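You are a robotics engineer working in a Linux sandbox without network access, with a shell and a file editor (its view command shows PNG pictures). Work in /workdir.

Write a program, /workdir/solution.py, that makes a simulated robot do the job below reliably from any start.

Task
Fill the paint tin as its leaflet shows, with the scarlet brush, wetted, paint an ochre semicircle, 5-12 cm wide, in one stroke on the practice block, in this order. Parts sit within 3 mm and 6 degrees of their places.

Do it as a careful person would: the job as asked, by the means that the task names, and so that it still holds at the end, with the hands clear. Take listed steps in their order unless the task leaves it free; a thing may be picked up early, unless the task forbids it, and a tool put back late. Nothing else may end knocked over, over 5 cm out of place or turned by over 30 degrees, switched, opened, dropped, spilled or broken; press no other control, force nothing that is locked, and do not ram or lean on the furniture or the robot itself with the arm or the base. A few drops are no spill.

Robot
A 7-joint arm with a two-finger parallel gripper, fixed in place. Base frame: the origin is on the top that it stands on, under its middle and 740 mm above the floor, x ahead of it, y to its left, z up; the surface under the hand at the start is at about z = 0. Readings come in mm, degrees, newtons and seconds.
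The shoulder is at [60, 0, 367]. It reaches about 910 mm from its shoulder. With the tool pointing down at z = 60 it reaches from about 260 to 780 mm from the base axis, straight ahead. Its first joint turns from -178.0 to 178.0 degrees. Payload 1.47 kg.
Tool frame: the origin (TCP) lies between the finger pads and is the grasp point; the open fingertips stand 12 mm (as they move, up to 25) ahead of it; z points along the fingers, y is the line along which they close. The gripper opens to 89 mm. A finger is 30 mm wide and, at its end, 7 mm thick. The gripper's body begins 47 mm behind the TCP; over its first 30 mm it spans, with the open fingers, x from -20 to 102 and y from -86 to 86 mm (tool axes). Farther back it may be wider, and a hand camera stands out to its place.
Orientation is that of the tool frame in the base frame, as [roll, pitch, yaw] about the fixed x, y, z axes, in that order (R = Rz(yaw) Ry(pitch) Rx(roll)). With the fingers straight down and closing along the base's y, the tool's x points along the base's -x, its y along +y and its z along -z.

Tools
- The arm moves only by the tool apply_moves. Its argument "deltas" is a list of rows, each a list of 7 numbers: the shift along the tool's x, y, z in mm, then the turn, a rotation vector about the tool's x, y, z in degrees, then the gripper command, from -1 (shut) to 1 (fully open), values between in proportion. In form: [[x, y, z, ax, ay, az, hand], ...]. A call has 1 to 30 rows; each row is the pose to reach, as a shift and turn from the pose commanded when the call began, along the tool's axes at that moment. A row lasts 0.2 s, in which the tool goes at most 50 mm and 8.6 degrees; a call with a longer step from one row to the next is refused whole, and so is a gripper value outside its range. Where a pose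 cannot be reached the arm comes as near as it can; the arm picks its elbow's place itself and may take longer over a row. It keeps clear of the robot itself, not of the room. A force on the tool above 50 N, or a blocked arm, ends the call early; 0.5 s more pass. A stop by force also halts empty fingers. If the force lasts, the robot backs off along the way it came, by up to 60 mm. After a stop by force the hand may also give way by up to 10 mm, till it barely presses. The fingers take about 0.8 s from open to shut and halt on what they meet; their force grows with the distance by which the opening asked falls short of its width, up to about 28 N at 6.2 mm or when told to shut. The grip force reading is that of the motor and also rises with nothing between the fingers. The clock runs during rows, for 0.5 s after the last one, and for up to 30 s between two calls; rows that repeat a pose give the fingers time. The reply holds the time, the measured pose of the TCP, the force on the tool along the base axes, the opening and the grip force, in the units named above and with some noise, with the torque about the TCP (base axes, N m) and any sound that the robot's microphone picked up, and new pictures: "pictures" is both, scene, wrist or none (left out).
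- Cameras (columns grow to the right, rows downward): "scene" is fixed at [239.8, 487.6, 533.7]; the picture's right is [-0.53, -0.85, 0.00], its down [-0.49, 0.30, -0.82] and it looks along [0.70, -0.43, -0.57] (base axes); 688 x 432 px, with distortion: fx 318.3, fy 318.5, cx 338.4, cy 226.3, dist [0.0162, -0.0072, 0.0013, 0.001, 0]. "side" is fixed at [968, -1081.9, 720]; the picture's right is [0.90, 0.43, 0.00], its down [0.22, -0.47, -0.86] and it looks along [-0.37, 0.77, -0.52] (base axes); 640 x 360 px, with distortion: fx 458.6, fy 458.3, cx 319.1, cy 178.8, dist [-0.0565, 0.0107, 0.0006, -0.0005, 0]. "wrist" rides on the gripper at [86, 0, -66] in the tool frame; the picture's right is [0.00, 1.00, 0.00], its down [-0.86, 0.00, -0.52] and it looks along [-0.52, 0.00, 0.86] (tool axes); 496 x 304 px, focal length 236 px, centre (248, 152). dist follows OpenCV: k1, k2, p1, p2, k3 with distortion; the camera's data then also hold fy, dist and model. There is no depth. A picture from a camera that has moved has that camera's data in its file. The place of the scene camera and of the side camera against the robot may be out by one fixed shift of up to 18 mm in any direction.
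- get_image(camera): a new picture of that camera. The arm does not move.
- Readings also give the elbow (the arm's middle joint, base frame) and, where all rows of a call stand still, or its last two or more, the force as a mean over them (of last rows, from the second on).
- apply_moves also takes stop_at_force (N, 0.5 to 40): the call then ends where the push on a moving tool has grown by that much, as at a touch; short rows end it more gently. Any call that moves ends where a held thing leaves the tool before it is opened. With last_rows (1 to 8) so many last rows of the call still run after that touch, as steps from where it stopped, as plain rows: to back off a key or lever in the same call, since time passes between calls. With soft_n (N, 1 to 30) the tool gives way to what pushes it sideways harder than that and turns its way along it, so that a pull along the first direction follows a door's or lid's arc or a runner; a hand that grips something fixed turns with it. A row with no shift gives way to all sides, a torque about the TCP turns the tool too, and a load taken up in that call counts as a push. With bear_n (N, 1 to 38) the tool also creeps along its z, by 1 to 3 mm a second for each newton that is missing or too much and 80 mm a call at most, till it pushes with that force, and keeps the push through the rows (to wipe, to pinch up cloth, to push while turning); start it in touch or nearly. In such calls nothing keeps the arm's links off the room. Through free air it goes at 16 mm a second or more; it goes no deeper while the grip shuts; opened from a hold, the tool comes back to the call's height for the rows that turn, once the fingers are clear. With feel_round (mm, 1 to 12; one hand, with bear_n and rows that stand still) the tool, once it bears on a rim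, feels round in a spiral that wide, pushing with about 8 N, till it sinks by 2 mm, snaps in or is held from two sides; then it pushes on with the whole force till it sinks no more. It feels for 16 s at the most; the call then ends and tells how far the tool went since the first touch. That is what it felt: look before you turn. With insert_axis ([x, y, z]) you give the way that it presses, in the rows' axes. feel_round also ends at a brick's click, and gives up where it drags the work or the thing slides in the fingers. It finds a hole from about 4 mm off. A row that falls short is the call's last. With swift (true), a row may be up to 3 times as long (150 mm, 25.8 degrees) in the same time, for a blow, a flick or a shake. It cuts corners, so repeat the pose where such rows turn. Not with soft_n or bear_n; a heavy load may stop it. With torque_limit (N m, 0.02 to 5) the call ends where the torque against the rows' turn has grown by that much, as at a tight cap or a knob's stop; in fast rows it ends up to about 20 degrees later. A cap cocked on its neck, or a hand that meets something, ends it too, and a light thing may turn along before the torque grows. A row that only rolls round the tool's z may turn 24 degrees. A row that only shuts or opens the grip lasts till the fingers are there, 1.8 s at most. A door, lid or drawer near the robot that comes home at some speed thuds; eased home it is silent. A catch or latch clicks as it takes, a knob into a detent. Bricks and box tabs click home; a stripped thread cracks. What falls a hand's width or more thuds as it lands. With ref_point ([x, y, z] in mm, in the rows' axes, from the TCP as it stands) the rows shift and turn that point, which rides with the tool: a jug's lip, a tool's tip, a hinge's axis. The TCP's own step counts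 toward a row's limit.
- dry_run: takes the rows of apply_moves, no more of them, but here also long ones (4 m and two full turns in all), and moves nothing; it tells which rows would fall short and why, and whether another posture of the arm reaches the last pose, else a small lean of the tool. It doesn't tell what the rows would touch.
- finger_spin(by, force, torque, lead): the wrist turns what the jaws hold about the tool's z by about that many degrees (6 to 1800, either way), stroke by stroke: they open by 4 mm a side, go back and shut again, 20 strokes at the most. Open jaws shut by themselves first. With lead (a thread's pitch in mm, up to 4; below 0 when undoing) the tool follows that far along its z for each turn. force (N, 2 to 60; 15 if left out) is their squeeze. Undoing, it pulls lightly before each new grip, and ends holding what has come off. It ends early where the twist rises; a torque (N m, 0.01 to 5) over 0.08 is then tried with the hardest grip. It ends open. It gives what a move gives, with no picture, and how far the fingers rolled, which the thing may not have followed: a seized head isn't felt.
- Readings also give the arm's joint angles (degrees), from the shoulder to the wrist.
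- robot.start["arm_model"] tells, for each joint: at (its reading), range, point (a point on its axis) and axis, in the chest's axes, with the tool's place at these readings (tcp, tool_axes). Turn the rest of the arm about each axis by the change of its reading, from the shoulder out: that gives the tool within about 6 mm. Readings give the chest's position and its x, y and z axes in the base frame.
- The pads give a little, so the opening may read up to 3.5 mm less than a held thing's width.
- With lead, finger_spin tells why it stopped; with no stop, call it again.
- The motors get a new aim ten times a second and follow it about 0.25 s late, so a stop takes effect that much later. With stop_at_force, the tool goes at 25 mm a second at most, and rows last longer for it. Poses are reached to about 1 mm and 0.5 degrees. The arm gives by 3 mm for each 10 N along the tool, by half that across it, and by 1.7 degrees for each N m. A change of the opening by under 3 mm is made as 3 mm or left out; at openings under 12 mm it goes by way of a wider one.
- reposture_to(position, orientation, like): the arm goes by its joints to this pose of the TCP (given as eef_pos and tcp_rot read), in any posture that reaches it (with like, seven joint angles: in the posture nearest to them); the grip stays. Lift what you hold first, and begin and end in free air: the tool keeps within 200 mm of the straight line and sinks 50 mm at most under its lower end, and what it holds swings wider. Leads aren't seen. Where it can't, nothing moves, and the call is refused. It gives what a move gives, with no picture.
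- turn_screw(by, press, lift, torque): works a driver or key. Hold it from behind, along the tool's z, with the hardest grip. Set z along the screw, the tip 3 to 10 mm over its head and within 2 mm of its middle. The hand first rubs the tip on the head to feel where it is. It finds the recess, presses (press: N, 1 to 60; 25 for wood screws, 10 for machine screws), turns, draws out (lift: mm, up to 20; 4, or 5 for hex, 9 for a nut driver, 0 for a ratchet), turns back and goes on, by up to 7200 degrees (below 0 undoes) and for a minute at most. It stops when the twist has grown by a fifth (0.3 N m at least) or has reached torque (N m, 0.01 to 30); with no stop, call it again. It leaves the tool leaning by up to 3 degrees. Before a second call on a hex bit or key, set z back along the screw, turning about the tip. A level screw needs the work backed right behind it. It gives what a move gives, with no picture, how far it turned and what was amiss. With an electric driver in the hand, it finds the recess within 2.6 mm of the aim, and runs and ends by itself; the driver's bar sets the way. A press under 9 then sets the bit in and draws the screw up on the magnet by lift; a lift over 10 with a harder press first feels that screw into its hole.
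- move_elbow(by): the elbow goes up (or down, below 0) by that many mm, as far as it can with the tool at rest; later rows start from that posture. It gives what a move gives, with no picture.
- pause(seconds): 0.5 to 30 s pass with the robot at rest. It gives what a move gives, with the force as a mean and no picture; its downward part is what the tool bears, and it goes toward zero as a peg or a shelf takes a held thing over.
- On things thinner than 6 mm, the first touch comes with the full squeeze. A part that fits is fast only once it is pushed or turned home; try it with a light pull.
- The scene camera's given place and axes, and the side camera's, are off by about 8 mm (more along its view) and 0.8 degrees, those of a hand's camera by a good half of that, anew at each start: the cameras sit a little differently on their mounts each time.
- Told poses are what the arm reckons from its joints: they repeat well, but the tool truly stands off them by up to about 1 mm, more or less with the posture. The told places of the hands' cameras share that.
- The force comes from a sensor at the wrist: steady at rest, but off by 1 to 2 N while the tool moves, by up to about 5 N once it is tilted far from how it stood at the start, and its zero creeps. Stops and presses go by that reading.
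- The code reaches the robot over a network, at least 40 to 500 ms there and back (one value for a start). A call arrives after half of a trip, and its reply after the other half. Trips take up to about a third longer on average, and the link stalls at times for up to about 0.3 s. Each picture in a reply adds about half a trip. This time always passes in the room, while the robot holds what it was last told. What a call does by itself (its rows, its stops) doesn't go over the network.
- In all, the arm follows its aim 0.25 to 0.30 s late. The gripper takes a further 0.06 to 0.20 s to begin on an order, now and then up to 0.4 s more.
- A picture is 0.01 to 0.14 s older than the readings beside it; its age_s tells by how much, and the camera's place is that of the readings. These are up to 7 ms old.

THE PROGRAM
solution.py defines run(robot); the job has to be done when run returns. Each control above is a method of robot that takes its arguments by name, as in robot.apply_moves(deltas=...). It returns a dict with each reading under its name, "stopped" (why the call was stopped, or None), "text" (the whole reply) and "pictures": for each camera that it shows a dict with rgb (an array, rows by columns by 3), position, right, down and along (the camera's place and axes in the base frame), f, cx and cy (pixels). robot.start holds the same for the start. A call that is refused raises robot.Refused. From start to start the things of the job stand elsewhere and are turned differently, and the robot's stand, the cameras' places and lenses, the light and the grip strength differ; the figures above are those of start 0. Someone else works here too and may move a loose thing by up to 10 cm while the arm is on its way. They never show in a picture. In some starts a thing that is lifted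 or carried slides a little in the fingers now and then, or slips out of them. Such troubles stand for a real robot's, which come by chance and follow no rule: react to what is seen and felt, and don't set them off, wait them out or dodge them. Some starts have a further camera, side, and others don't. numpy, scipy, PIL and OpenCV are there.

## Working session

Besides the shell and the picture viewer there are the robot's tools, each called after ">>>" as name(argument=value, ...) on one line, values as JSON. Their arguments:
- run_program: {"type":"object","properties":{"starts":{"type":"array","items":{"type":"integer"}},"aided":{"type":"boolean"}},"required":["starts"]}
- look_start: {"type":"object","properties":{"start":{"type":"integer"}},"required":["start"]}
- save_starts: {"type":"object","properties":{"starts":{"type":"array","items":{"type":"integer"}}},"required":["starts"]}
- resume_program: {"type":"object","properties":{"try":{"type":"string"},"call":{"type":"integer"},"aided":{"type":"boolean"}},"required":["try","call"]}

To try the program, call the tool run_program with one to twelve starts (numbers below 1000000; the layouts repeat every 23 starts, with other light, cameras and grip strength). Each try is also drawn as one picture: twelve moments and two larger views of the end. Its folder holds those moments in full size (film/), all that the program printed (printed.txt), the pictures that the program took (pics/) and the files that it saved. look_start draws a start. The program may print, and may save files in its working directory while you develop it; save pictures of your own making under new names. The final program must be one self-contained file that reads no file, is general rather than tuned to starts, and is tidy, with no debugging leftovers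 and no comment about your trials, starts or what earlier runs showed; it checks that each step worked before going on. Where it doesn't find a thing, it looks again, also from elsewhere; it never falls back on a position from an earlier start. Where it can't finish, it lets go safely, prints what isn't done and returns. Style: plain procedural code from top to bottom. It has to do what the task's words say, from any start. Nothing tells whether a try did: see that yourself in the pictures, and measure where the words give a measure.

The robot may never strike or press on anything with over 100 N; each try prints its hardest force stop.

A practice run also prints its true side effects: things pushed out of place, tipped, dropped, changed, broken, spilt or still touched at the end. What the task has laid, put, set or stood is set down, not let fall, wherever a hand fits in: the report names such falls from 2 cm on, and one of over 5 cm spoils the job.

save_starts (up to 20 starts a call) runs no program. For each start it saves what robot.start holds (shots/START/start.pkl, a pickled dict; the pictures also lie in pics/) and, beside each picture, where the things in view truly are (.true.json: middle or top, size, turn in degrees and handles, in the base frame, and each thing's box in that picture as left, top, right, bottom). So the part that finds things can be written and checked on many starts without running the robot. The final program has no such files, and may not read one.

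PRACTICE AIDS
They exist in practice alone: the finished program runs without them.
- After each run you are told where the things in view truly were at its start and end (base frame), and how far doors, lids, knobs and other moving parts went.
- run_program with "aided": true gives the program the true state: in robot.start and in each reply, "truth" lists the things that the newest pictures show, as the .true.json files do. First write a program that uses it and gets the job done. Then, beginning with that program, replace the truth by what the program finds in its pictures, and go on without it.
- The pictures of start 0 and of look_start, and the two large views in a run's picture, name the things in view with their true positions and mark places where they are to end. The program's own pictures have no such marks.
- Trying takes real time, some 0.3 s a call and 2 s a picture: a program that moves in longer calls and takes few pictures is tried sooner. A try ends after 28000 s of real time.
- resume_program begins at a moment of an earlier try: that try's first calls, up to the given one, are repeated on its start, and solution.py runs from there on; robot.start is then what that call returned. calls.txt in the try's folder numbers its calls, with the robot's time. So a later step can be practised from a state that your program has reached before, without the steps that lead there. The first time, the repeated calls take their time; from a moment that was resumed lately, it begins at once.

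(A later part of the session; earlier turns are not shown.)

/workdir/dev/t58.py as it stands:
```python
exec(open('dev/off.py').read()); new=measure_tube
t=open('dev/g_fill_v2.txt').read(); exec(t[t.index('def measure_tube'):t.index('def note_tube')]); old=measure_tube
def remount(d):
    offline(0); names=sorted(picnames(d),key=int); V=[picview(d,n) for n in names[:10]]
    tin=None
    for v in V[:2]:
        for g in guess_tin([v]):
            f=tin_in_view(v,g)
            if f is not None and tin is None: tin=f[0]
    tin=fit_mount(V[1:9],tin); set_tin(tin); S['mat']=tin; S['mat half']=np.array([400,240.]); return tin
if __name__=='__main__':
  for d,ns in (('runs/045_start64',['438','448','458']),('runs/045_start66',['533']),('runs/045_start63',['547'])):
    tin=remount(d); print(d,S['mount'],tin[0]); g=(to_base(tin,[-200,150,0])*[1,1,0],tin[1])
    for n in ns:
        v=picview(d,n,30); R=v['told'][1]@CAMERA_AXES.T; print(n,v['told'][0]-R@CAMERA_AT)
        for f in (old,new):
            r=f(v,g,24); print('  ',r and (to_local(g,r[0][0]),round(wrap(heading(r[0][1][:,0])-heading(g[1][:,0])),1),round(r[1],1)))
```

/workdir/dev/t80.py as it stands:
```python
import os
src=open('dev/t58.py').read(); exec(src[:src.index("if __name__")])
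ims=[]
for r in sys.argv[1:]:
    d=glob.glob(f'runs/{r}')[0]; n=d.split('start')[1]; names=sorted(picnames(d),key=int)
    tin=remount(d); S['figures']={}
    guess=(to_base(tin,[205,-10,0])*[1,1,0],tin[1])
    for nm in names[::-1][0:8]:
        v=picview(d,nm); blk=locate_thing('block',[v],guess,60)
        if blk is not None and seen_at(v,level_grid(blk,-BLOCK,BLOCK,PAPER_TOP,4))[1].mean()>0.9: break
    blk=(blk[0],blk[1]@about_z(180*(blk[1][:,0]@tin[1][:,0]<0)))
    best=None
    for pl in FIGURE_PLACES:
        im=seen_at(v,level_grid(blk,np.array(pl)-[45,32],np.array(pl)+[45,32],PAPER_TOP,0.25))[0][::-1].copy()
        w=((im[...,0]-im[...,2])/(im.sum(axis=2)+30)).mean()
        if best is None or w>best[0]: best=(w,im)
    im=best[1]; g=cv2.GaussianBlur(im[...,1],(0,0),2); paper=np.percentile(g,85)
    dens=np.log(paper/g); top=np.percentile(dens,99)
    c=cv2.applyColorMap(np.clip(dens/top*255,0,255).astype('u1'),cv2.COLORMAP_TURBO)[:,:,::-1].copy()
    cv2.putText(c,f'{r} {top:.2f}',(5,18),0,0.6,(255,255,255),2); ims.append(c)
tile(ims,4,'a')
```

>>> run_program(starts=[103,104,105,106,107,108,109,110,111,112,113,114])

```text
start 103: the program ran to its end; ended at 1070 s after 513 calls; force stops 0; side effects: none; picture: runs/077_start103/film.png
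truly, at the start (base frame, mm): studio paint tin middle [417.0, 92.0, 17.0], turned -135.0 degrees; lemon yellow whole pan middle [700.0, 358.0, 18.0], turned -97.0 degrees; yellow ochre whole pan middle [581.0, 257.0, 18.0], turned -102.0 degrees; orange whole pan middle [629.0, 47.0, 18.0], turned 128.0 degrees; cadmium red whole pan middle [770.0, 216.0, 18.0], turned 165.0 degrees; rose whole pan middle [475.0, 283.0, 12.0], turned 43.0 degrees; violet whole pan middle [229.0, 120.0, 6.0], turned -113.0 degrees; cobalt blue whole pan middle [716.0, 201.0, 18.0], turned -3.0 degrees; turquoise whole pan middle [676.0, 310.0, 18.0], turned -144.0 degrees; sap green whole pan middle [484.0, 417.0, 6.0], turned -18.0 degrees; burnt umber whole pan middle [413.0, 372.0, 6.0], turned -114.0 degrees; lamp black whole pan middle [665.0, 404.0, 18.0], turned -69.0 degrees; chinese white whole pan middle [629.0, 138.0, 18.0], turned -40.0 degrees; travel brush tube middle [665.0, 127.0, 24.0], turned -135.0 degrees; scarlet brush middle [286.0, -166.0, 27.0], turned 45.0 degrees; practice block middle [265.0, -46.0, 16.0], turned -135.0 degrees
truly, at the end (base frame, mm): studio paint tin middle [418.0, 92.0, 17.0], turned -135.0 degrees; lemon yellow whole pan middle [486.0, 108.0, 22.0], turned 45.0 degrees; yellow ochre whole pan middle [468.0, 92.0, 22.0], turned -135.0 degrees; orange whole pan middle [452.0, 74.0, 22.0], turned -135.0 degrees; cadmium red whole pan middle [435.0, 58.0, 22.0], turned 45.0 degrees; rose whole pan middle [419.0, 41.0, 22.0], turned 45.0 degrees; violet whole pan middle [401.0, 25.0, 22.0], turned -135.0 degrees; cobalt blue whole pan middle [453.0, 141.0, 22.0], turned 45.0 degrees; turquoise whole pan middle [436.0, 124.0, 22.0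], turned -135.0 degrees; sap green whole pan middle [420.0, 107.0, 22.0], turned 45.0 degrees; burnt umber whole pan middle [403.0, 90.0, 22.0], turned 45.0 degrees; lamp black whole pan middle [386.0, 74.0, 22.0], turned -135.0 degrees; chinese white whole pan middle [369.0, 57.0, 22.0], turned -135.0 degrees; travel brush tube middle [386.0, 125.0, 21.0], turned -135.0 degrees; scarlet brush middle [288.0, -166.0, 27.0], turned 43.0 degrees; practice block middle [265.0, -46.0, 16.0], turned -135.0 degrees
Trying again: the arm stopped on its way (the held thing left the tool; the commanded pose is now the measured one)
The tin is filled and the semicircle is painted.

start 104: the program ran to its end; ended at 812 s after 430 calls; force stops 0; side effects: none; picture: runs/077_start104/film.png
truly, at the start (base frame, mm): studio paint tin middle [509.0, -184.0, 17.0], turned -45.0 degrees; lemon yellow whole pan middle [315.0, -36.0, 18.0], turned 124.0 degrees; yellow ochre whole pan middle [392.0, -32.0, 18.0], turned 62.0 degrees; orange whole pan middle [423.0, 23.0, 18.0], turned 138.0 degrees; cadmium red whole pan middle [450.0, 148.0, 18.0], turned -131.0 degrees; rose whole pan middle [296.0, 51.0, 18.0], turned 26.0 degrees; violet whole pan middle [306.0, -133.0, 10.0], turned -95.0 degrees; cobalt blue whole pan middle [320.0, 136.0, 18.0], turned -96.0 degrees; turquoise whole pan middle [231.0, 35.0, 18.0], turned 149.0 degrees; sap green whole pan middle [190.0, -201.0, 6.0], turned -172.0 degrees; burnt umber whole pan middle [191.0, -137.0, 6.0], turned -119.0 degrees; lamp black whole pan middle [239.0, -167.0, 6.0], turned 177.0 degrees; chinese white whole pan middle [563.0, 51.0, 18.0], turned 113.0 degrees; travel brush tube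 middle [474.0, 64.0, 24.0], turned -45.0 degrees; scarlet brush middle [767.0, -315.0, 27.0], turned 135.0 degrees; practice block middle [647.0, -336.0, 16.0], turned -45.0 degrees
truly, at the end (base frame, mm): studio paint tin middle [509.0, -184.0, 17.0], turned -45.0 degrees; lemon yellow whole pan middle [492.0, -116.0, 22.0], turned 135.0 degrees; yellow ochre whole pan middle [510.0, -133.0, 22.0], turned 135.0 degrees; orange whole pan middle [526.0, -151.0, 22.0], turned 135.0 degrees; cadmium red whole pan middle [542.0, -167.0, 22.0], turned 135.0 degrees; rose whole pan middle [559.0, -184.0, 22.0], turned -45.0 degrees; violet whole pan middle [577.0, -201.0, 22.0], turned -45.0 degrees; cobalt blue whole pan middle [460.0, -149.0, 22.0], turned -45.0 degrees; turquoise whole pan middle [477.0, -166.0, 22.0], turned -45.0 degrees; sap green whole pan middle [494.0, -183.0, 22.0], turned -45.0 degrees; burnt umber whole pan middle [510.0, -199.0, 22.0], turned 135.0 degrees; lamp black whole pan middle [528.0, -216.0, 22.0], turned 135.0 degrees; chinese white whole pan middle [544.0, -233.0, 22.0], turned 135.0 degrees; travel brush tube middle [477.0, -217.0, 21.0], turned -45.0 degrees; scarlet brush middle [769.0, -317.0, 27.0], turned 134.0 degrees; practice block middle [647.0, -336.0, 16.0], turned -45.0 degrees
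The tin is filled and the semicircle is painted.

start 105: the program ran to its end; ended at 953 s after 459 calls; force stops 0; side effects: none; picture: runs/077_start105/film.png
truly, at the start (base frame, mm): studio paint tin middle [230.0, 360.0, 17.0], turned -90.0 degrees; lemon yellow whole pan middle [252.0, 695.0, 18.0], turned 169.0 degrees; yellow ochre whole pan middle [132.0, 610.0, 12.0], turned -139.0 degrees; orange whole pan middle [431.0, 549.0, 18.0], turned -162.0 degrees; cadmium red whole pan middle [463.0, 608.0, 18.0], turned -114.0 degrees; rose whole pan middle [161.0, 505.0, 18.0], turned 41.0 degrees; violet whole pan middle [238.0, 580.0, 18.0], turned 78.0 degrees; cobalt blue whole pan middle [435.0, 657.0, 18.0], turned 22.0 degrees; turquoise whole pan middle [208.0, 723.0, 18.0], turned 32.0 degrees; sap green whole pan middle [160.0, 704.0, 18.0], turned -124.0 degrees; burnt umber whole pan middle [181.0, 652.0, 18.0], turned 158.0 degrees; lamp black whole pan middle [227.0, 645.0, 18.0], turned -23.0 degrees; chinese white whole pan middle [415.0, 488.0, 18.0], turned 149.0 degrees; travel brush tube middle [380.0, 560.0, 24.0], turned -90.0 degrees; scarlet brush middle [320.0, 85.0, 27.0], turned 90.0 degrees; practice block middle [220.0, 155.0, 16.0], turned -90.0 degrees
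truly, at the end (base frame, mm): studio paint tin middle [230.0, 360.0, 17.0], turned -90.0 degrees; lemon yellow whole pan middle [265.0, 420.0, 22.0], turned 90.0 degrees; yellow ochre whole pan middle [265.0, 396.0, 22.0], turned 90.0 degrees; orange whole pan middle [265.0, 373.0, 22.0], turned -90.0 degrees; cadmium red whole pan middle [266.0, 348.0, 22.0], turned 90.0 degrees; rose whole pan middle [266.0, 325.0, 22.0], turned -90.0 degrees; violet whole pan middle [266.0, 301.0, 22.0], turned -90.0 degrees; cobalt blue whole pan middle [220.0, 420.0, 22.0], turned 90.0 degrees; turquoise whole pan middle [220.0, 396.0, 22.0], turned 90.0 degrees; sap green whole pan middle [220.0, 373.0, 22.0], turned -90.0 degrees; burnt umber whole pan middle [219.0, 348.0, 22.0], turned -90.0 degrees; lamp black whole pan middle [220.0, 325.0, 22.0], turned -90.0 degrees; chinese white whole pan middle [220.0, 300.0, 22.0], turned 90.0 degrees; travel brush tube middle [184.0, 360.0, 21.0], turned -90.0 degrees; scarlet brush middle [319.0, 84.0, 27.0], turned 89.0 degrees; practice block middle [220.0, 155.0, 16.0], turned -90.0 degrees
The tin is filled and the semicircle is painted.

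start 106: the program ran to its end; ended at 1002 s after 538 calls; force stops 0; side effects: none; picture: runs/077_start106/film.png
truly, at the start (base frame, mm): studio paint tin middle [230.0, 410.0, 17.0], turned -90.0 degrees; lemon yellow whole pan middle [259.0, 586.0, 18.0], turned -14.0 degrees; yellow ochre whole pan middle [174.0, 787.0, 18.0], turned 66.0 degrees; orange whole pan middle [482.0, 433.0, 10.0], turned 6.0 degrees; cadmium red whole pan middle [355.0, 697.0, 18.0], turned 29.0 degrees; rose whole pan middle [132.0, 606.0, 10.0], turned -7.0 degrees; violet whole pan middle [177.0, 678.0, 18.0], turned 28.0 degrees; cobalt blue whole pan middle [262.0, 777.0, 18.0], turned -131.0 degrees; turquoise whole pan middle [251.0, 672.0, 18.0], turned 18.0 degrees; sap green whole pan middle [90.0, 344.0, 6.0], turned 46.0 degrees; burnt umber whole pan middle [192.0, 585.0, 18.0], turned 73.0 degrees; lamp black whole pan middle [99.0, 727.0, 6.0], turned 50.0 degrees; chinese white whole pan middle [312.0, 530.0, 18.0], turned 42.0 degrees; travel brush tube middle [380.0, 610.0, 24.0], turned -90.0 degrees; scarlet brush middle [320.0, 135.0, 27.0], turned 90.0 degrees; practice block middle [220.0, 205.0, 16.0], turned -90.0 degrees
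truly, at the end (base frame, mm): studio paint tin middle [230.0, 410.0, 17.0], turned -90.0 degrees; lemon yellow whole pan middle [266.0, 469.0, 22.0], turned -90.0 degrees; yellow ochre whole pan middle [265.0, 445.0, 22.0], turned 90.0 degrees; orange whole pan middle [265.0, 422.0, 22.0], turned 90.0 degrees; cadmium red whole pan middle [265.0, 399.0, 22.0], turned 90.0 degrees; rose whole pan middle [266.0, 375.0, 22.0], turned 90.0 degrees; violet whole pan middle [265.0, 350.0, 22.0], turned -90.0 degrees; cobalt blue whole pan middle [219.0, 470.0, 22.0], turned 90.0 degrees; turquoise whole pan middle [219.0, 445.0, 22.0], turned 90.0 degrees; sap green whole pan middle [219.0, 422.0, 22.0], turned 90.0 degrees; burnt umber whole pan middle [219.0, 398.0, 22.0], turned -90.0 degrees; lamp black whole pan middle [219.0, 374.0, 22.0], turned 90.0 degrees; chinese white whole pan middle [219.0, 350.0, 22.0], turned -90.0 degrees; travel brush tube middle [184.0, 410.0, 20.0], turned -90.0 degrees; scarlet brush middle [319.0, 136.0, 27.0], turned 87.0 degrees; practice block middle [220.0, 205.0, 16.0], turned -90.0 degrees
The tin is filled and the semicircle is painted.

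start 107: the program ran to its end; ended at 1209 s after 574 calls; force stops 0; side effects: none; picture: runs/077_start107/film.png
truly, at the start (base frame, mm): studio paint tin middle [241.0, 354.0, 17.0], turned -89.0 degrees; lemon yellow whole pan middle [259.0, 739.0, 18.0], turned 170.0 degrees; yellow ochre whole pan middle [254.0, 499.0, 18.0], turned 24.0 degrees; orange whole pan middle [339.0, 518.0, 18.0], turned 148.0 degrees; cadmium red whole pan middle [342.0, 737.0, 18.0], turned -51.0 degrees; rose whole pan middle [219.0, 699.0, 18.0], turned 163.0 degrees; violet whole pan middle [148.0, 592.0, 14.0], turned -96.0 degrees; cobalt blue whole pan middle [279.0, 654.0, 18.0], turned 89.0 degrees; turquoise whole pan middle [46.0, 587.0, 6.0], turned -63.0 degrees; sap green whole pan middle [145.0, 440.0, 13.0], turned -75.0 degrees; burnt umber whole pan middle [81.0, 255.0, 6.0], turned -100.0 degrees; lamp black whole pan middle [172.0, 495.0, 18.0], turned 90.0 degrees; chinese white whole pan middle [421.0, 559.0, 18.0], turned -174.0 degrees; travel brush tube middle [389.0, 556.0, 24.0], turned -89.0 degrees; scarlet brush middle [335.0, 80.0, 27.0], turned 91.0 degrees; practice block middle [234.0, 149.0, 16.0], turned -89.0 degrees
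truly, at the end (base frame, mm): studio paint tin middle [242.0, 354.0, 17.0], turned -89.0 degrees; lemon yellow whole pan middle [277.0, 414.0, 22.0], turned 90.0 degrees; yellow ochre whole pan middle [277.0, 390.0, 22.0], turned 91.0 degrees; orange whole pan middle [278.0, 367.0, 22.0], turned 91.0 degrees; cadmium red whole pan middle [278.0, 343.0, 22.0], turned 91.0 degrees; rose whole pan middle [278.0, 319.0, 22.0], turned -90.0 degrees; violet whole pan middle [279.0, 295.0, 22.0], turned -89.0 degrees; cobalt blue whole pan middle [232.0, 413.0, 22.0], turned 90.0 degrees; turquoise whole pan middle [232.0, 390.0, 22.0], turned -90.0 degrees; sap green whole pan middle [232.0, 366.0, 22.0], turned 91.0 degrees; burnt umber whole pan middle [232.0, 342.0, 22.0], turned 91.0 degrees; lamp black whole pan middle [233.0, 319.0, 22.0], turned -89.0 degrees; chinese white whole pan middle [233.0, 294.0, 22.0], turned 91.0 degrees; travel brush tube middle [196.0, 354.0, 20.0], turned -89.0 degrees; scarlet brush middle [335.0, 79.0, 27.0], turned 90.0 degrees; practice block middle [234.0, 149.0, 16.0], turned -89.0 degrees
Trying again: the arm stopped on its way (the held thing left the tool; the commanded pose is now the measured one)
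The tin is filled and the semicircle is painted.

start 108: the program ran to its end; ended at 931 s after 436 calls; force stops 0; side effects: none; picture: runs/077_start108/film.png
truly, at the start (base frame, mm): studio paint tin middle [230.0, 310.0, 17.0], turned -90.0 degrees; lemon yellow whole pan middle [256.0, 654.0, 18.0], turned 124.0 degrees; yellow ochre whole pan middle [117.0, 274.0, 6.0], turned 175.0 degrees; orange whole pan middle [454.0, 400.0, 18.0], turned 172.0 degrees; cadmium red whole pan middle [412.0, 589.0, 18.0], turned 127.0 degrees; rose whole pan middle [203.0, 460.0, 18.0], turned -7.0 degrees; violet whole pan middle [48.0, 567.0, 6.0], turned -6.0 degrees; cobalt blue whole pan middle [264.0, 421.0, 18.0], turned 97.0 degrees; turquoise whole pan middle [251.0, 610.0, 18.0], turned -96.0 degrees; sap green whole pan middle [197.0, 659.0, 18.0], turned 137.0 degrees; burnt umber whole pan middle [158.0, 504.0, 18.0], turned -78.0 degrees; lamp black whole pan middle [96.0, 585.0, 6.0], turned 129.0 degrees; chinese white whole pan middle [446.0, 498.0, 18.0], turned -20.0 degrees; travel brush tube middle [380.0, 510.0, 24.0], turned -90.0 degrees; scarlet brush middle [320.0, 35.0, 27.0], turned 90.0 degrees; practice block middle [220.0, 105.0, 16.0], turned -90.0 degrees
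truly, at the end (base frame, mm): studio paint tin middle [230.0, 309.0, 17.0], turned -90.0 degrees; lemon yellow whole pan middle [265.0, 369.0, 22.0], turned 90.0 degrees; yellow ochre whole pan middle [265.0, 345.0, 22.0], turned -90.0 degrees; orange whole pan middle [266.0, 321.0, 22.0], turned 90.0 degrees; cadmium red whole pan middle [265.0, 297.0, 22.0], turned -90.0 degrees; rose whole pan middle [266.0, 273.0, 22.0], turned -90.0 degrees; violet whole pan middle [265.0, 250.0, 22.0], turned -90.0 degrees; cobalt blue whole pan middle [220.0, 369.0, 22.0], turned -90.0 degrees; turquoise whole pan middle [220.0, 345.0, 22.0], turned -90.0 degrees; sap green whole pan middle [220.0, 321.0, 22.0], turned 90.0 degrees; burnt umber whole pan middle [220.0, 297.0, 22.0], turned 90.0 degrees; lamp black whole pan middle [220.0, 273.0, 22.0], turned 90.0 degrees; chinese white whole pan middle [219.0, 249.0, 22.0], turned 90.0 degrees; travel brush tube middle [184.0, 309.0, 20.0], turned -90.0 degrees; scarlet brush middle [320.0, 30.0, 27.0], turned 90.0 degrees; practice block middle [220.0, 105.0, 16.0], turned -90.0 degrees
The tin is filled and the semicircle is painted.

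start 109: the program ran to its end; ended at 882 s after 426 calls; force stops 0; side effects: none; picture: runs/077_start109/film.png
truly, at the start (base frame, mm): studio paint tin middle [509.0, -184.0, 17.0], turned -45.0 degrees; lemon yellow whole pan middle [415.0, -227.0, 6.0], turned 38.0 degrees; yellow ochre whole pan middle [341.0, -147.0, 14.0], turned -83.0 degrees; orange whole pan middle [555.0, 91.0, 18.0], turned -176.0 degrees; cadmium red whole pan middle [397.0, 31.0, 18.0], turned 126.0 degrees; rose whole pan middle [366.0, -57.0, 18.0], turned -82.0 degrees; violet whole pan middle [286.0, -24.0, 18.0], turned 152.0 degrees; cobalt blue whole pan middle [453.0, 168.0, 18.0], turned 57.0 degrees; turquoise whole pan middle [236.0, -140.0, 6.0], turned 132.0 degrees; sap green whole pan middle [493.0, -352.0, 6.0], turned -107.0 degrees; burnt umber whole pan middle [218.0, -206.0, 6.0], turned 137.0 degrees; lamp black whole pan middle [288.0, 47.0, 18.0], turned 88.0 degrees; chinese white whole pan middle [513.0, 130.0, 18.0], turned -176.0 degrees; travel brush tube middle [474.0, 64.0, 24.0], turned -45.0 degrees; scarlet brush middle [767.0, -315.0, 27.0], turned 135.0 degrees; practice block middle [647.0, -336.0, 16.0], turned -45.0 degrees
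truly, at the end (base frame, mm): studio paint tin middle [508.0, -184.0, 17.0], turned -45.0 degrees; lemon yellow whole pan middle [491.0, -116.0, 22.0], turned 135.0 degrees; yellow ochre whole pan middle [509.0, -133.0, 22.0], turned 135.0 degrees; orange whole pan middle [525.0, -150.0, 22.0], turned -45.0 degrees; cadmium red whole pan middle [542.0, -167.0, 22.0], turned -45.0 degrees; rose whole pan middle [558.0, -184.0, 22.0], turned -45.0 degrees; violet whole pan middle [576.0, -201.0, 22.0], turned 135.0 degrees; cobalt blue whole pan middle [458.0, -149.0, 22.0], turned 135.0 degrees; turquoise whole pan middle [476.0, -166.0, 22.0], turned -45.0 degrees; sap green whole pan middle [492.0, -182.0, 22.0], turned -45.0 degrees; burnt umber whole pan middle [509.0, -199.0, 22.0], turned 135.0 degrees; lamp black whole pan middle [526.0, -216.0, 22.0], turned 135.0 degrees; chinese white whole pan middle [543.0, -234.0, 22.0], turned 135.0 degrees; travel brush tube middle [476.0, -216.0, 21.0], turned -45.0 degrees; scarlet brush middle [767.0, -315.0, 27.0], turned 134.0 degrees; practice block middle [647.0, -336.0, 16.0], turned -45.0 degrees
The tin is filled and the semicircle is painted.

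start 110: the program ran to its end; ended at 845 s after 475 calls; force stops 0; side effects: none; picture: runs/077_start110/film.png
truly, at the start (base frame, mm): studio paint tin middle [505.0, 238.0, 17.0], turned 0.0 degrees; lemon yellow whole pan middle [273.0, 193.0, 18.0], turned 37.0 degrees; yellow ochre whole pan middle [137.0, 220.0, 18.0], turned -92.0 degrees; orange whole pan middle [385.0, 371.0, 18.0], turned 55.0 degrees; cadmium red whole pan middle [136.0, 275.0, 18.0], turned 65.0 degrees; rose whole pan middle [402.0, 134.0, 10.0], turned 65.0 degrees; violet whole pan middle [336.0, 213.0, 18.0], turned -174.0 degrees; cobalt blue whole pan middle [110.0, 341.0, 18.0], turned -176.0 degrees; turquoise whole pan middle [352.0, -43.0, 6.0], turned -135.0 degrees; sap green whole pan middle [671.0, 99.0, 6.0], turned 16.0 degrees; burnt umber whole pan middle [461.0, 127.0, 6.0], turned -23.0 degrees; lamp black whole pan middle [211.0, 155.0, 18.0], turned 84.0 degrees; chinese white whole pan middle [329.0, 351.0, 18.0], turned -114.0 degrees; travel brush tube middle [305.0, 388.0, 24.0], turned 0.0 degrees; scarlet brush middle [780.0, 327.0, 27.0], turned 180.0 degrees; practice block middle [710.0, 227.0, 16.0], turned 0.0 degrees
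truly, at the end (base frame, mm): studio paint tin middle [505.0, 237.0, 17.0], turned 0.0 degrees; lemon yellow whole pan middle [445.0, 273.0, 22.0], turned -180.0 degrees; yellow ochre whole pan middle [469.0, 273.0, 22.0], turned 0.0 degrees; orange whole pan middle [493.0, 273.0, 22.0], turned 180.0 degrees; cadmium red whole pan middle [516.0, 273.0, 22.0], turned 0.0 degrees; rose whole pan middle [541.0, 273.0, 22.0], turned -180.0 degrees; violet whole pan middle [565.0, 273.0, 22.0], turned -180.0 degrees; cobalt blue whole pan middle [446.0, 228.0, 22.0], turned -1.0 degrees; turquoise whole pan middle [469.0, 227.0, 22.0], turned 0.0 degrees; sap green whole pan middle [493.0, 227.0, 22.0], turned 180.0 degrees; burnt umber whole pan middle [516.0, 227.0, 22.0], turned 180.0 degrees; lamp black whole pan middle [540.0, 227.0, 22.0], turned -180.0 degrees; chinese white whole pan middle [564.0, 227.0, 22.0], turned -180.0 degrees; travel brush tube middle [505.0, 192.0, 21.0], turned 0.0 degrees; scarlet brush middle [779.0, 326.0, 27.0], turned -178.0 degrees; practice block middle [710.0, 227.0, 16.0], turned 0.0 degrees
The tin is filled and the semicircle is painted.

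start 111: the program ran to its end; ended at 1001 s after 461 calls; force stops 0; side effects: none; picture: runs/077_start111/film.png
truly, at the start (base frame, mm): studio paint tin middle [237.0, 349.0, 17.0], turned -92.0 degrees; lemon yellow whole pan middle [224.0, 501.0, 18.0], turned 78.0 degrees; yellow ochre whole pan middle [177.0, 716.0, 18.0], turned 31.0 degrees; orange whole pan middle [447.0, 267.0, 18.0], turned -155.0 degrees; cadmium red whole pan middle [393.0, 667.0, 18.0], turned 90.0 degrees; rose whole pan middle [66.0, 592.0, 6.0], turned 170.0 degrees; violet whole pan middle [89.0, 504.0, 6.0], turned -96.0 degrees; cobalt blue whole pan middle [345.0, 690.0, 18.0], turned -10.0 degrees; turquoise whole pan middle [157.0, 612.0, 15.0], turned 68.0 degrees; sap green whole pan middle [208.0, 660.0, 18.0], turned 59.0 degrees; burnt umber whole pan middle [235.0, 601.0, 18.0], turned -37.0 degrees; lamp black whole pan middle [196.0, 551.0, 18.0], turned 60.0 degrees; chinese white whole pan middle [345.0, 471.0, 18.0], turned 10.0 degrees; travel brush tube middle [395.0, 543.0, 24.0], turned -92.0 degrees; scarlet brush middle [316.0, 71.0, 27.0], turned 88.0 degrees; practice block middle [219.0, 145.0, 16.0], turned -92.0 degrees
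truly, at the end (base frame, mm): studio paint tin middle [237.0, 350.0, 17.0], turned -92.0 degrees; lemon yellow whole pan middle [276.0, 408.0, 22.0], turned 88.0 degrees; yellow ochre whole pan middle [274.0, 384.0, 22.0], turned -92.0 degrees; orange whole pan middle [274.0, 361.0, 22.0], turned 88.0 degrees; cadmium red whole pan middle [273.0, 337.0, 22.0], turned -93.0 degrees; rose whole pan middle [272.0, 313.0, 22.0], turned 88.0 degrees; violet whole pan middle [271.0, 289.0, 22.0], turned 88.0 degrees; cobalt blue whole pan middle [230.0, 410.0, 22.0], turned -93.0 degrees; turquoise whole pan middle [229.0, 385.0, 22.0], turned 87.0 degrees; sap green whole pan middle [228.0, 362.0, 22.0], turned 87.0 degrees; burnt umber whole pan middle [227.0, 338.0, 22.0], turned 88.0 degrees; lamp black whole pan middle [226.0, 315.0, 22.0], turned -92.0 degrees; chinese white whole pan middle [225.0, 291.0, 22.0], turned -92.0 degrees; travel brush tube middle [191.0, 352.0, 20.0], turned -92.0 degrees; scarlet brush middle [316.0, 72.0, 27.0], turned 87.0 degrees; practice block middle [219.0, 145.0, 16.0], turned -92.0 degrees
Trying again: the pan did not show as it was
The tin is filled and the semicircle is painted.

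start 112: the program ran to its end; ended at 970 s after 520 calls; force stops 0; side effects: none; picture: runs/077_start112/film.png
truly, at the start (base frame, mm): studio paint tin middle [453.0, 127.0, 17.0], turned -135.0 degrees; lemon yellow whole pan middle [577.0, 305.0, 18.0], turned 44.0 degrees; yellow ochre whole pan middle [592.0, 403.0, 12.0], turned -132.0 degrees; orange whole pan middle [754.0, 132.0, 18.0], turned 37.0 degrees; cadmium red whole pan middle [779.0, 312.0, 18.0], turned 168.0 degrees; rose whole pan middle [717.0, 355.0, 18.0], turned 166.0 degrees; violet whole pan middle [269.0, 139.0, 6.0], turned -167.0 degrees; cobalt blue whole pan middle [616.0, 240.0, 18.0], turned 19.0 degrees; turquoise whole pan middle [634.0, 351.0, 18.0], turned 91.0 degrees; sap green whole pan middle [653.0, 456.0, 14.0], turned -133.0 degrees; burnt umber whole pan middle [323.0, 140.0, 10.0], turned 135.0 degrees; lamp black whole pan middle [389.0, 214.0, 10.0], turned -75.0 degrees; chinese white whole pan middle [637.0, -33.0, 13.0], turned 101.0 degrees; travel brush tube middle [700.0, 162.0, 24.0], turned -135.0 degrees; scarlet brush middle [322.0, -131.0, 27.0], turned 45.0 degrees; practice block middle [301.0, -11.0, 16.0], turned -135.0 degrees
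truly, at the end (base frame, mm): studio paint tin middle [452.0, 127.0, 17.0], turned -135.0 degrees; lemon yellow whole pan middle [519.0, 144.0, 22.0], turned 45.0 degrees; yellow ochre whole pan middle [502.0, 127.0, 22.0], turned 45.0 degrees; orange whole pan middle [486.0, 111.0, 22.0], turned 45.0 degrees; cadmium red whole pan middle [468.0, 93.0, 22.0], turned -135.0 degrees; rose whole pan middle [452.0, 77.0, 22.0], turned -135.0 degrees; violet whole pan middle [435.0, 60.0, 22.0], turned 45.0 degrees; cobalt blue whole pan middle [487.0, 177.0, 22.0], turned 45.0 degrees; turquoise whole pan middle [469.0, 159.0, 22.0], turned 45.0 degrees; sap green whole pan middle [453.0, 143.0, 22.0], turned -135.0 degrees; burnt umber whole pan middle [436.0, 126.0, 22.0], turned -135.0 degrees; lamp black whole pan middle [419.0, 109.0, 22.0], turned -135.0 degrees; chinese white whole pan middle [402.0, 92.0, 22.0], turned 45.0 degrees; travel brush tube middle [418.0, 160.0, 21.0], turned -135.0 degrees; scarlet brush middle [321.0, -132.0, 27.0], turned 45.0 degrees; practice block middle [301.0, -11.0, 16.0], turned -135.0 degrees
The tin is filled and the semicircle is painted.

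start 113: the program ran to its end; ended at 1111 s after 557 calls; force stops 0; side effects: none; picture: runs/077_start113/film.png
truly, at the start (base frame, mm): studio paint tin middle [230.0, 310.0, 17.0], turned -90.0 degrees; lemon yellow whole pan middle [249.0, 518.0, 18.0], turned -103.0 degrees; yellow ochre whole pan middle [131.0, 233.0, 12.0], turned -79.0 degrees; orange whole pan middle [340.0, 492.0, 18.0], turned 121.0 degrees; cadmium red whole pan middle [325.0, 565.0, 18.0], turned -176.0 degrees; rose whole pan middle [254.0, 453.0, 18.0], turned 120.0 degrees; violet whole pan middle [162.0, 677.0, 18.0], turned -66.0 degrees; cobalt blue whole pan middle [441.0, 547.0, 18.0], turned -140.0 degrees; turquoise whole pan middle [82.0, 637.0, 6.0], turned 51.0 degrees; sap green whole pan middle [125.0, 350.0, 6.0], turned 108.0 degrees; burnt umber whole pan middle [204.0, 466.0, 18.0], turned 97.0 degrees; lamp black whole pan middle [131.0, 552.0, 6.0], turned 18.0 degrees; chinese white whole pan middle [443.0, 326.0, 18.0], turned -95.0 degrees; travel brush tube middle [380.0, 510.0, 24.0], turned -90.0 degrees; scarlet brush middle [320.0, 35.0, 27.0], turned 90.0 degrees; practice block middle [220.0, 105.0, 16.0], turned -90.0 degrees
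truly, at the end (base frame, mm): studio paint tin middle [230.0, 310.0, 17.0], turned -90.0 degrees; lemon yellow whole pan middle [265.0, 369.0, 22.0], turned -90.0 degrees; yellow ochre whole pan middle [266.0, 345.0, 22.0], turned -90.0 degrees; orange whole pan middle [265.0, 322.0, 22.0], turned -89.0 degrees; cadmium red whole pan middle [265.0, 299.0, 22.0], turned -90.0 degrees; rose whole pan middle [265.0, 274.0, 22.0], turned 90.0 degrees; violet whole pan middle [266.0, 250.0, 22.0], turned -90.0 degrees; cobalt blue whole pan middle [219.0, 370.0, 22.0], turned -90.0 degrees; turquoise whole pan middle [219.0, 345.0, 22.0], turned 90.0 degrees; sap green whole pan middle [219.0, 322.0, 22.0], turned -90.0 degrees; burnt umber whole pan middle [219.0, 298.0, 22.0], turned -90.0 degrees; lamp black whole pan middle [219.0, 274.0, 22.0], turned -90.0 degrees; chinese white whole pan middle [219.0, 251.0, 22.0], turned -90.0 degrees; travel brush tube middle [184.0, 310.0, 21.0], turned -90.0 degrees; scarlet brush middle [320.0, 35.0, 27.0], turned 1.0 degrees; practice block middle [220.0, 105.0, 16.0], turned -90.0 degrees
Trying again: the tube does not show in the groove
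Trying again: the tip did not meet the paint where it should
The tin is filled and the semicircle is painted.

start 114: the program ran to its end; ended at 1331 s after 687 calls; force stops 0; side effects: none; picture: runs/077_start114/film.png
truly, at the start (base frame, mm): studio paint tin middle [490.0, 230.0, 17.0], turned 0.0 degrees; lemon yellow whole pan middle [270.0, 127.0, 6.0], turned 171.0 degrees; yellow ochre whole pan middle [269.0, -20.0, 6.0], turned 55.0 degrees; orange whole pan middle [465.0, 478.0, 6.0], turned -96.0 degrees; cadmium red whole pan middle [118.0, 281.0, 18.0], turned 85.0 degrees; rose whole pan middle [423.0, 123.0, 10.0], turned -51.0 degrees; violet whole pan middle [330.0, 237.0, 18.0], turned -93.0 degrees; cobalt blue whole pan middle [208.0, 376.0, 18.0], turned 177.0 degrees; turquoise whole pan middle [165.0, 243.0, 18.0], turned -118.0 degrees; sap green whole pan middle [308.0, 178.0, 18.0], turned 72.0 degrees; burnt umber whole pan middle [197.0, 191.0, 18.0], turned -49.0 degrees; lamp black whole pan middle [174.0, 121.0, 10.0], turned -91.0 degrees; chinese white whole pan middle [280.0, 297.0, 18.0], turned -117.0 degrees; travel brush tube middle [290.0, 380.0, 24.0], turned 0.0 degrees; scarlet brush middle [765.0, 320.0, 27.0], turned 180.0 degrees; practice block middle [695.0, 220.0, 16.0], turned 0.0 degrees
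truly, at the end (base frame, mm): studio paint tin middle [490.0, 231.0, 17.0], turned 0.0 degrees; lemon yellow whole pan middle [430.0, 267.0, 22.0], turned 179.0 degrees; yellow ochre whole pan middle [454.0, 267.0, 22.0], turned 180.0 degrees; orange whole pan middle [477.0, 267.0, 22.0], turned 180.0 degrees; cadmium red whole pan middle [501.0, 267.0, 22.0], turned 0.0 degrees; rose whole pan middle [525.0, 267.0, 22.0], turned 180.0 degrees; violet whole pan middle [549.0, 267.0, 22.0], turned 180.0 degrees; cobalt blue whole pan middle [430.0, 221.0, 22.0], turned 0.0 degrees; turquoise whole pan middle [453.0, 221.0, 22.0], turned 0.0 degrees; sap green whole pan middle [477.0, 221.0, 22.0], turned 180.0 degrees; burnt umber whole pan middle [501.0, 221.0, 22.0], turned 180.0 degrees; lamp black whole pan middle [525.0, 221.0, 22.0], turned 180.0 degrees; chinese white whole pan middle [549.0, 221.0, 22.0], turned 180.0 degrees; travel brush tube middle [489.0, 185.0, 21.0], turned 0.0 degrees; scarlet brush middle [767.0, 320.0, 27.0], turned 180.0 degrees; practice block middle [695.0, 220.0, 16.0], turned 0.0 degrees
Trying again: it did not go into its place
Trying again: the fingers did not shut on the thing
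Trying again: the fingers met something on the way down
Trying again: no way to grip the pan
Trying again: the fingers met something on the way down
The tin is filled and the semicircle is painted.
```

```bash
cd /workdir && cmp solution.py dev/sol_v6.py && echo same && python3 dev/review.py 077
```

```text
same
103 figures (w x h mm): [(78.5, 47.0)] rgb [200. 136.  37.]
104 figures (w x h mm): [(77.5, 46.5)] rgb [192. 153.  71.]
105 figures (w x h mm): [(77.5, 47.5)] rgb [207. 170.  87.]
106 figures (w x h mm): [(77.0, 45.5)] rgb [201. 168.  92.]
107 figures (w x h mm): [(74.5, 46.5)] rgb [222. 175.  75.]
108 figures (w x h mm): [(74.5, 45.0)] rgb [188. 157.  82.]
109 figures (w x h mm): [(74.5, 48.0)] rgb [202. 151.  61.]
110 figures (w x h mm): [(78.5, 48.5)] rgb [193. 124.  31.]
111 figures (w x h mm): [(76.0, 49.0)] rgb [206. 157.  66.]
112 figures (w x h mm): [(79.0, 47.5)] rgb [216. 151.  43.]
113 figures (w x h mm): [(76.0, 46.5)] rgb [221. 173.  82.]
114 figures (w x h mm): [(77.5, 46.5)] rgb [217. 142.  33.]
```

View /workdir/v/a.png

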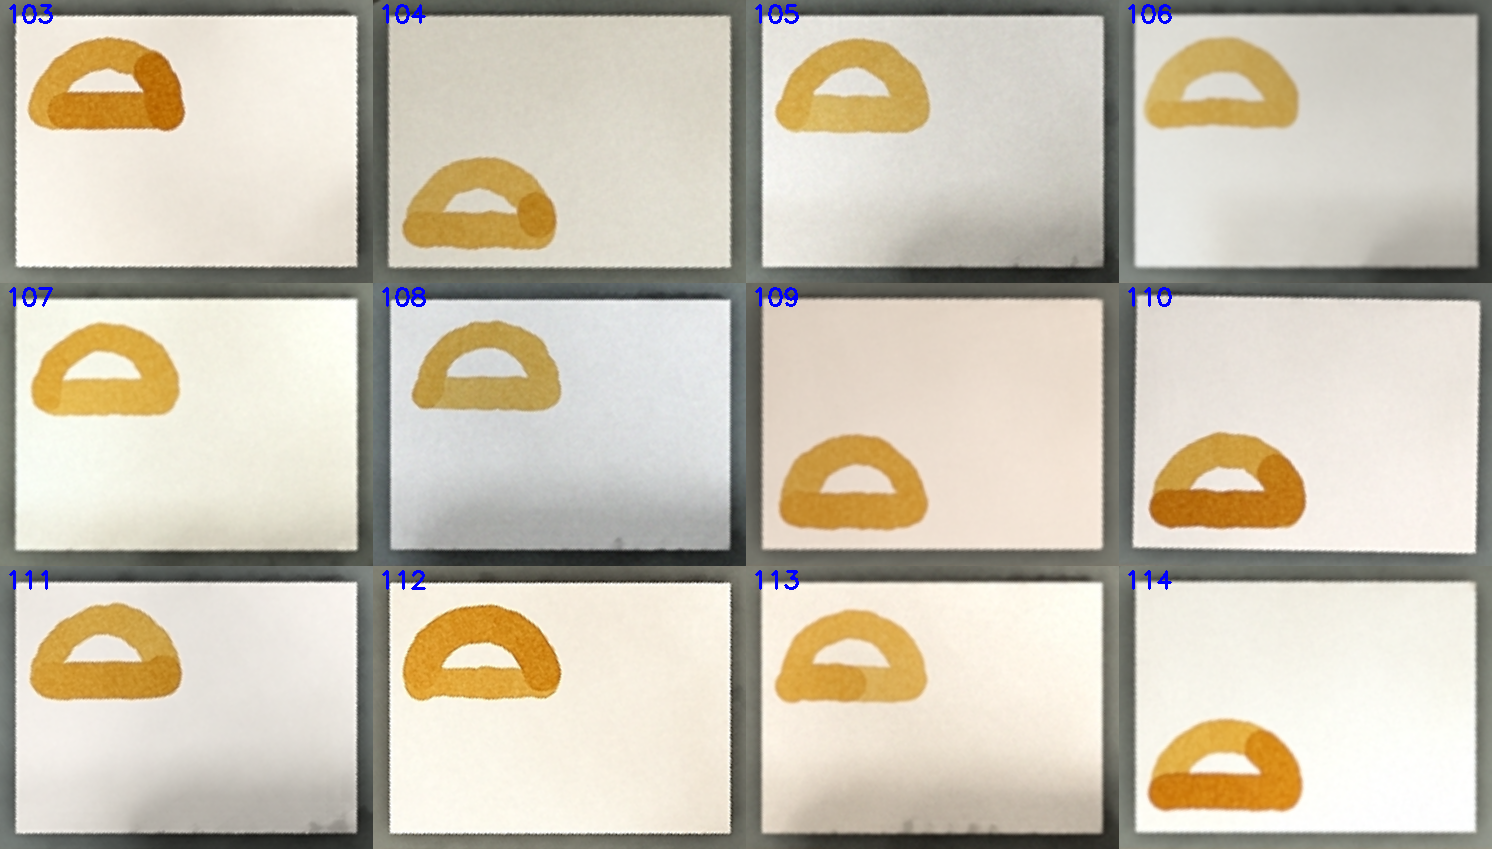

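View /workdir/v/b.png

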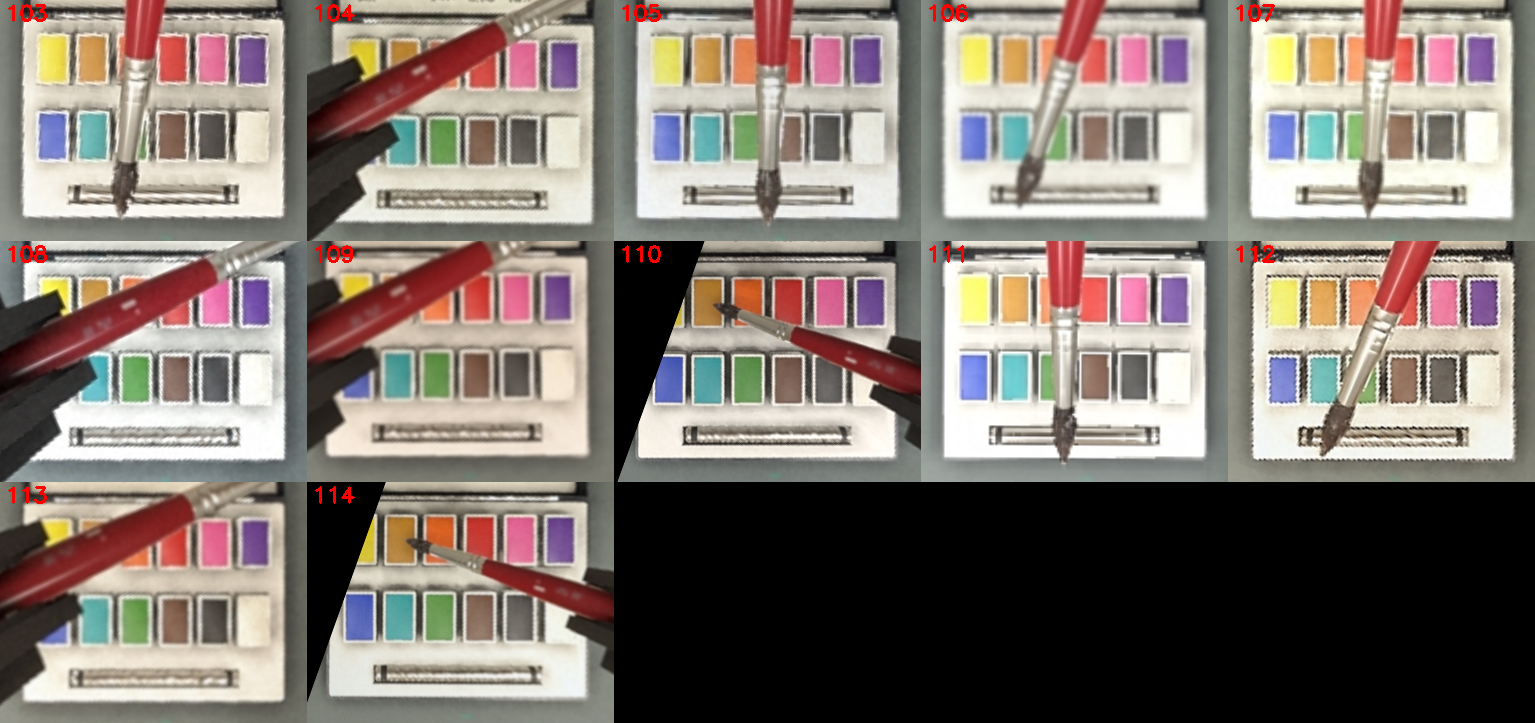

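```bash
cd /workdir; ls runs | tail -14; ls runs/077_start113; cat runs/077_start113/printed.txt; cat runs/077_start114/printed.txt; python3 dev/t80.py 077_start103 077_start104 077_start110 077_start112 077_start113 077_start114
```

```text
076_start86
076_start95
077_start103
077_start104
077_start105
077_start106
077_start107
077_start108
077_start109
077_start110
077_start111
077_start112
077_start113
077_start114
calls.txt
film
film.png
pics
printed.txt
solution.py
Trying again: the tube does not show in the groove
Trying again: the tip did not meet the paint where it should
The tin is filled and the semicircle is painted.
Trying again: it did not go into its place
Trying again: the fingers did not shut on the thing
Trying again: the fingers met something on the way down
Trying again: no way to grip the pan
Trying again: the fingers met something on the way down
The tin is filled and the semicircle is painted.
```

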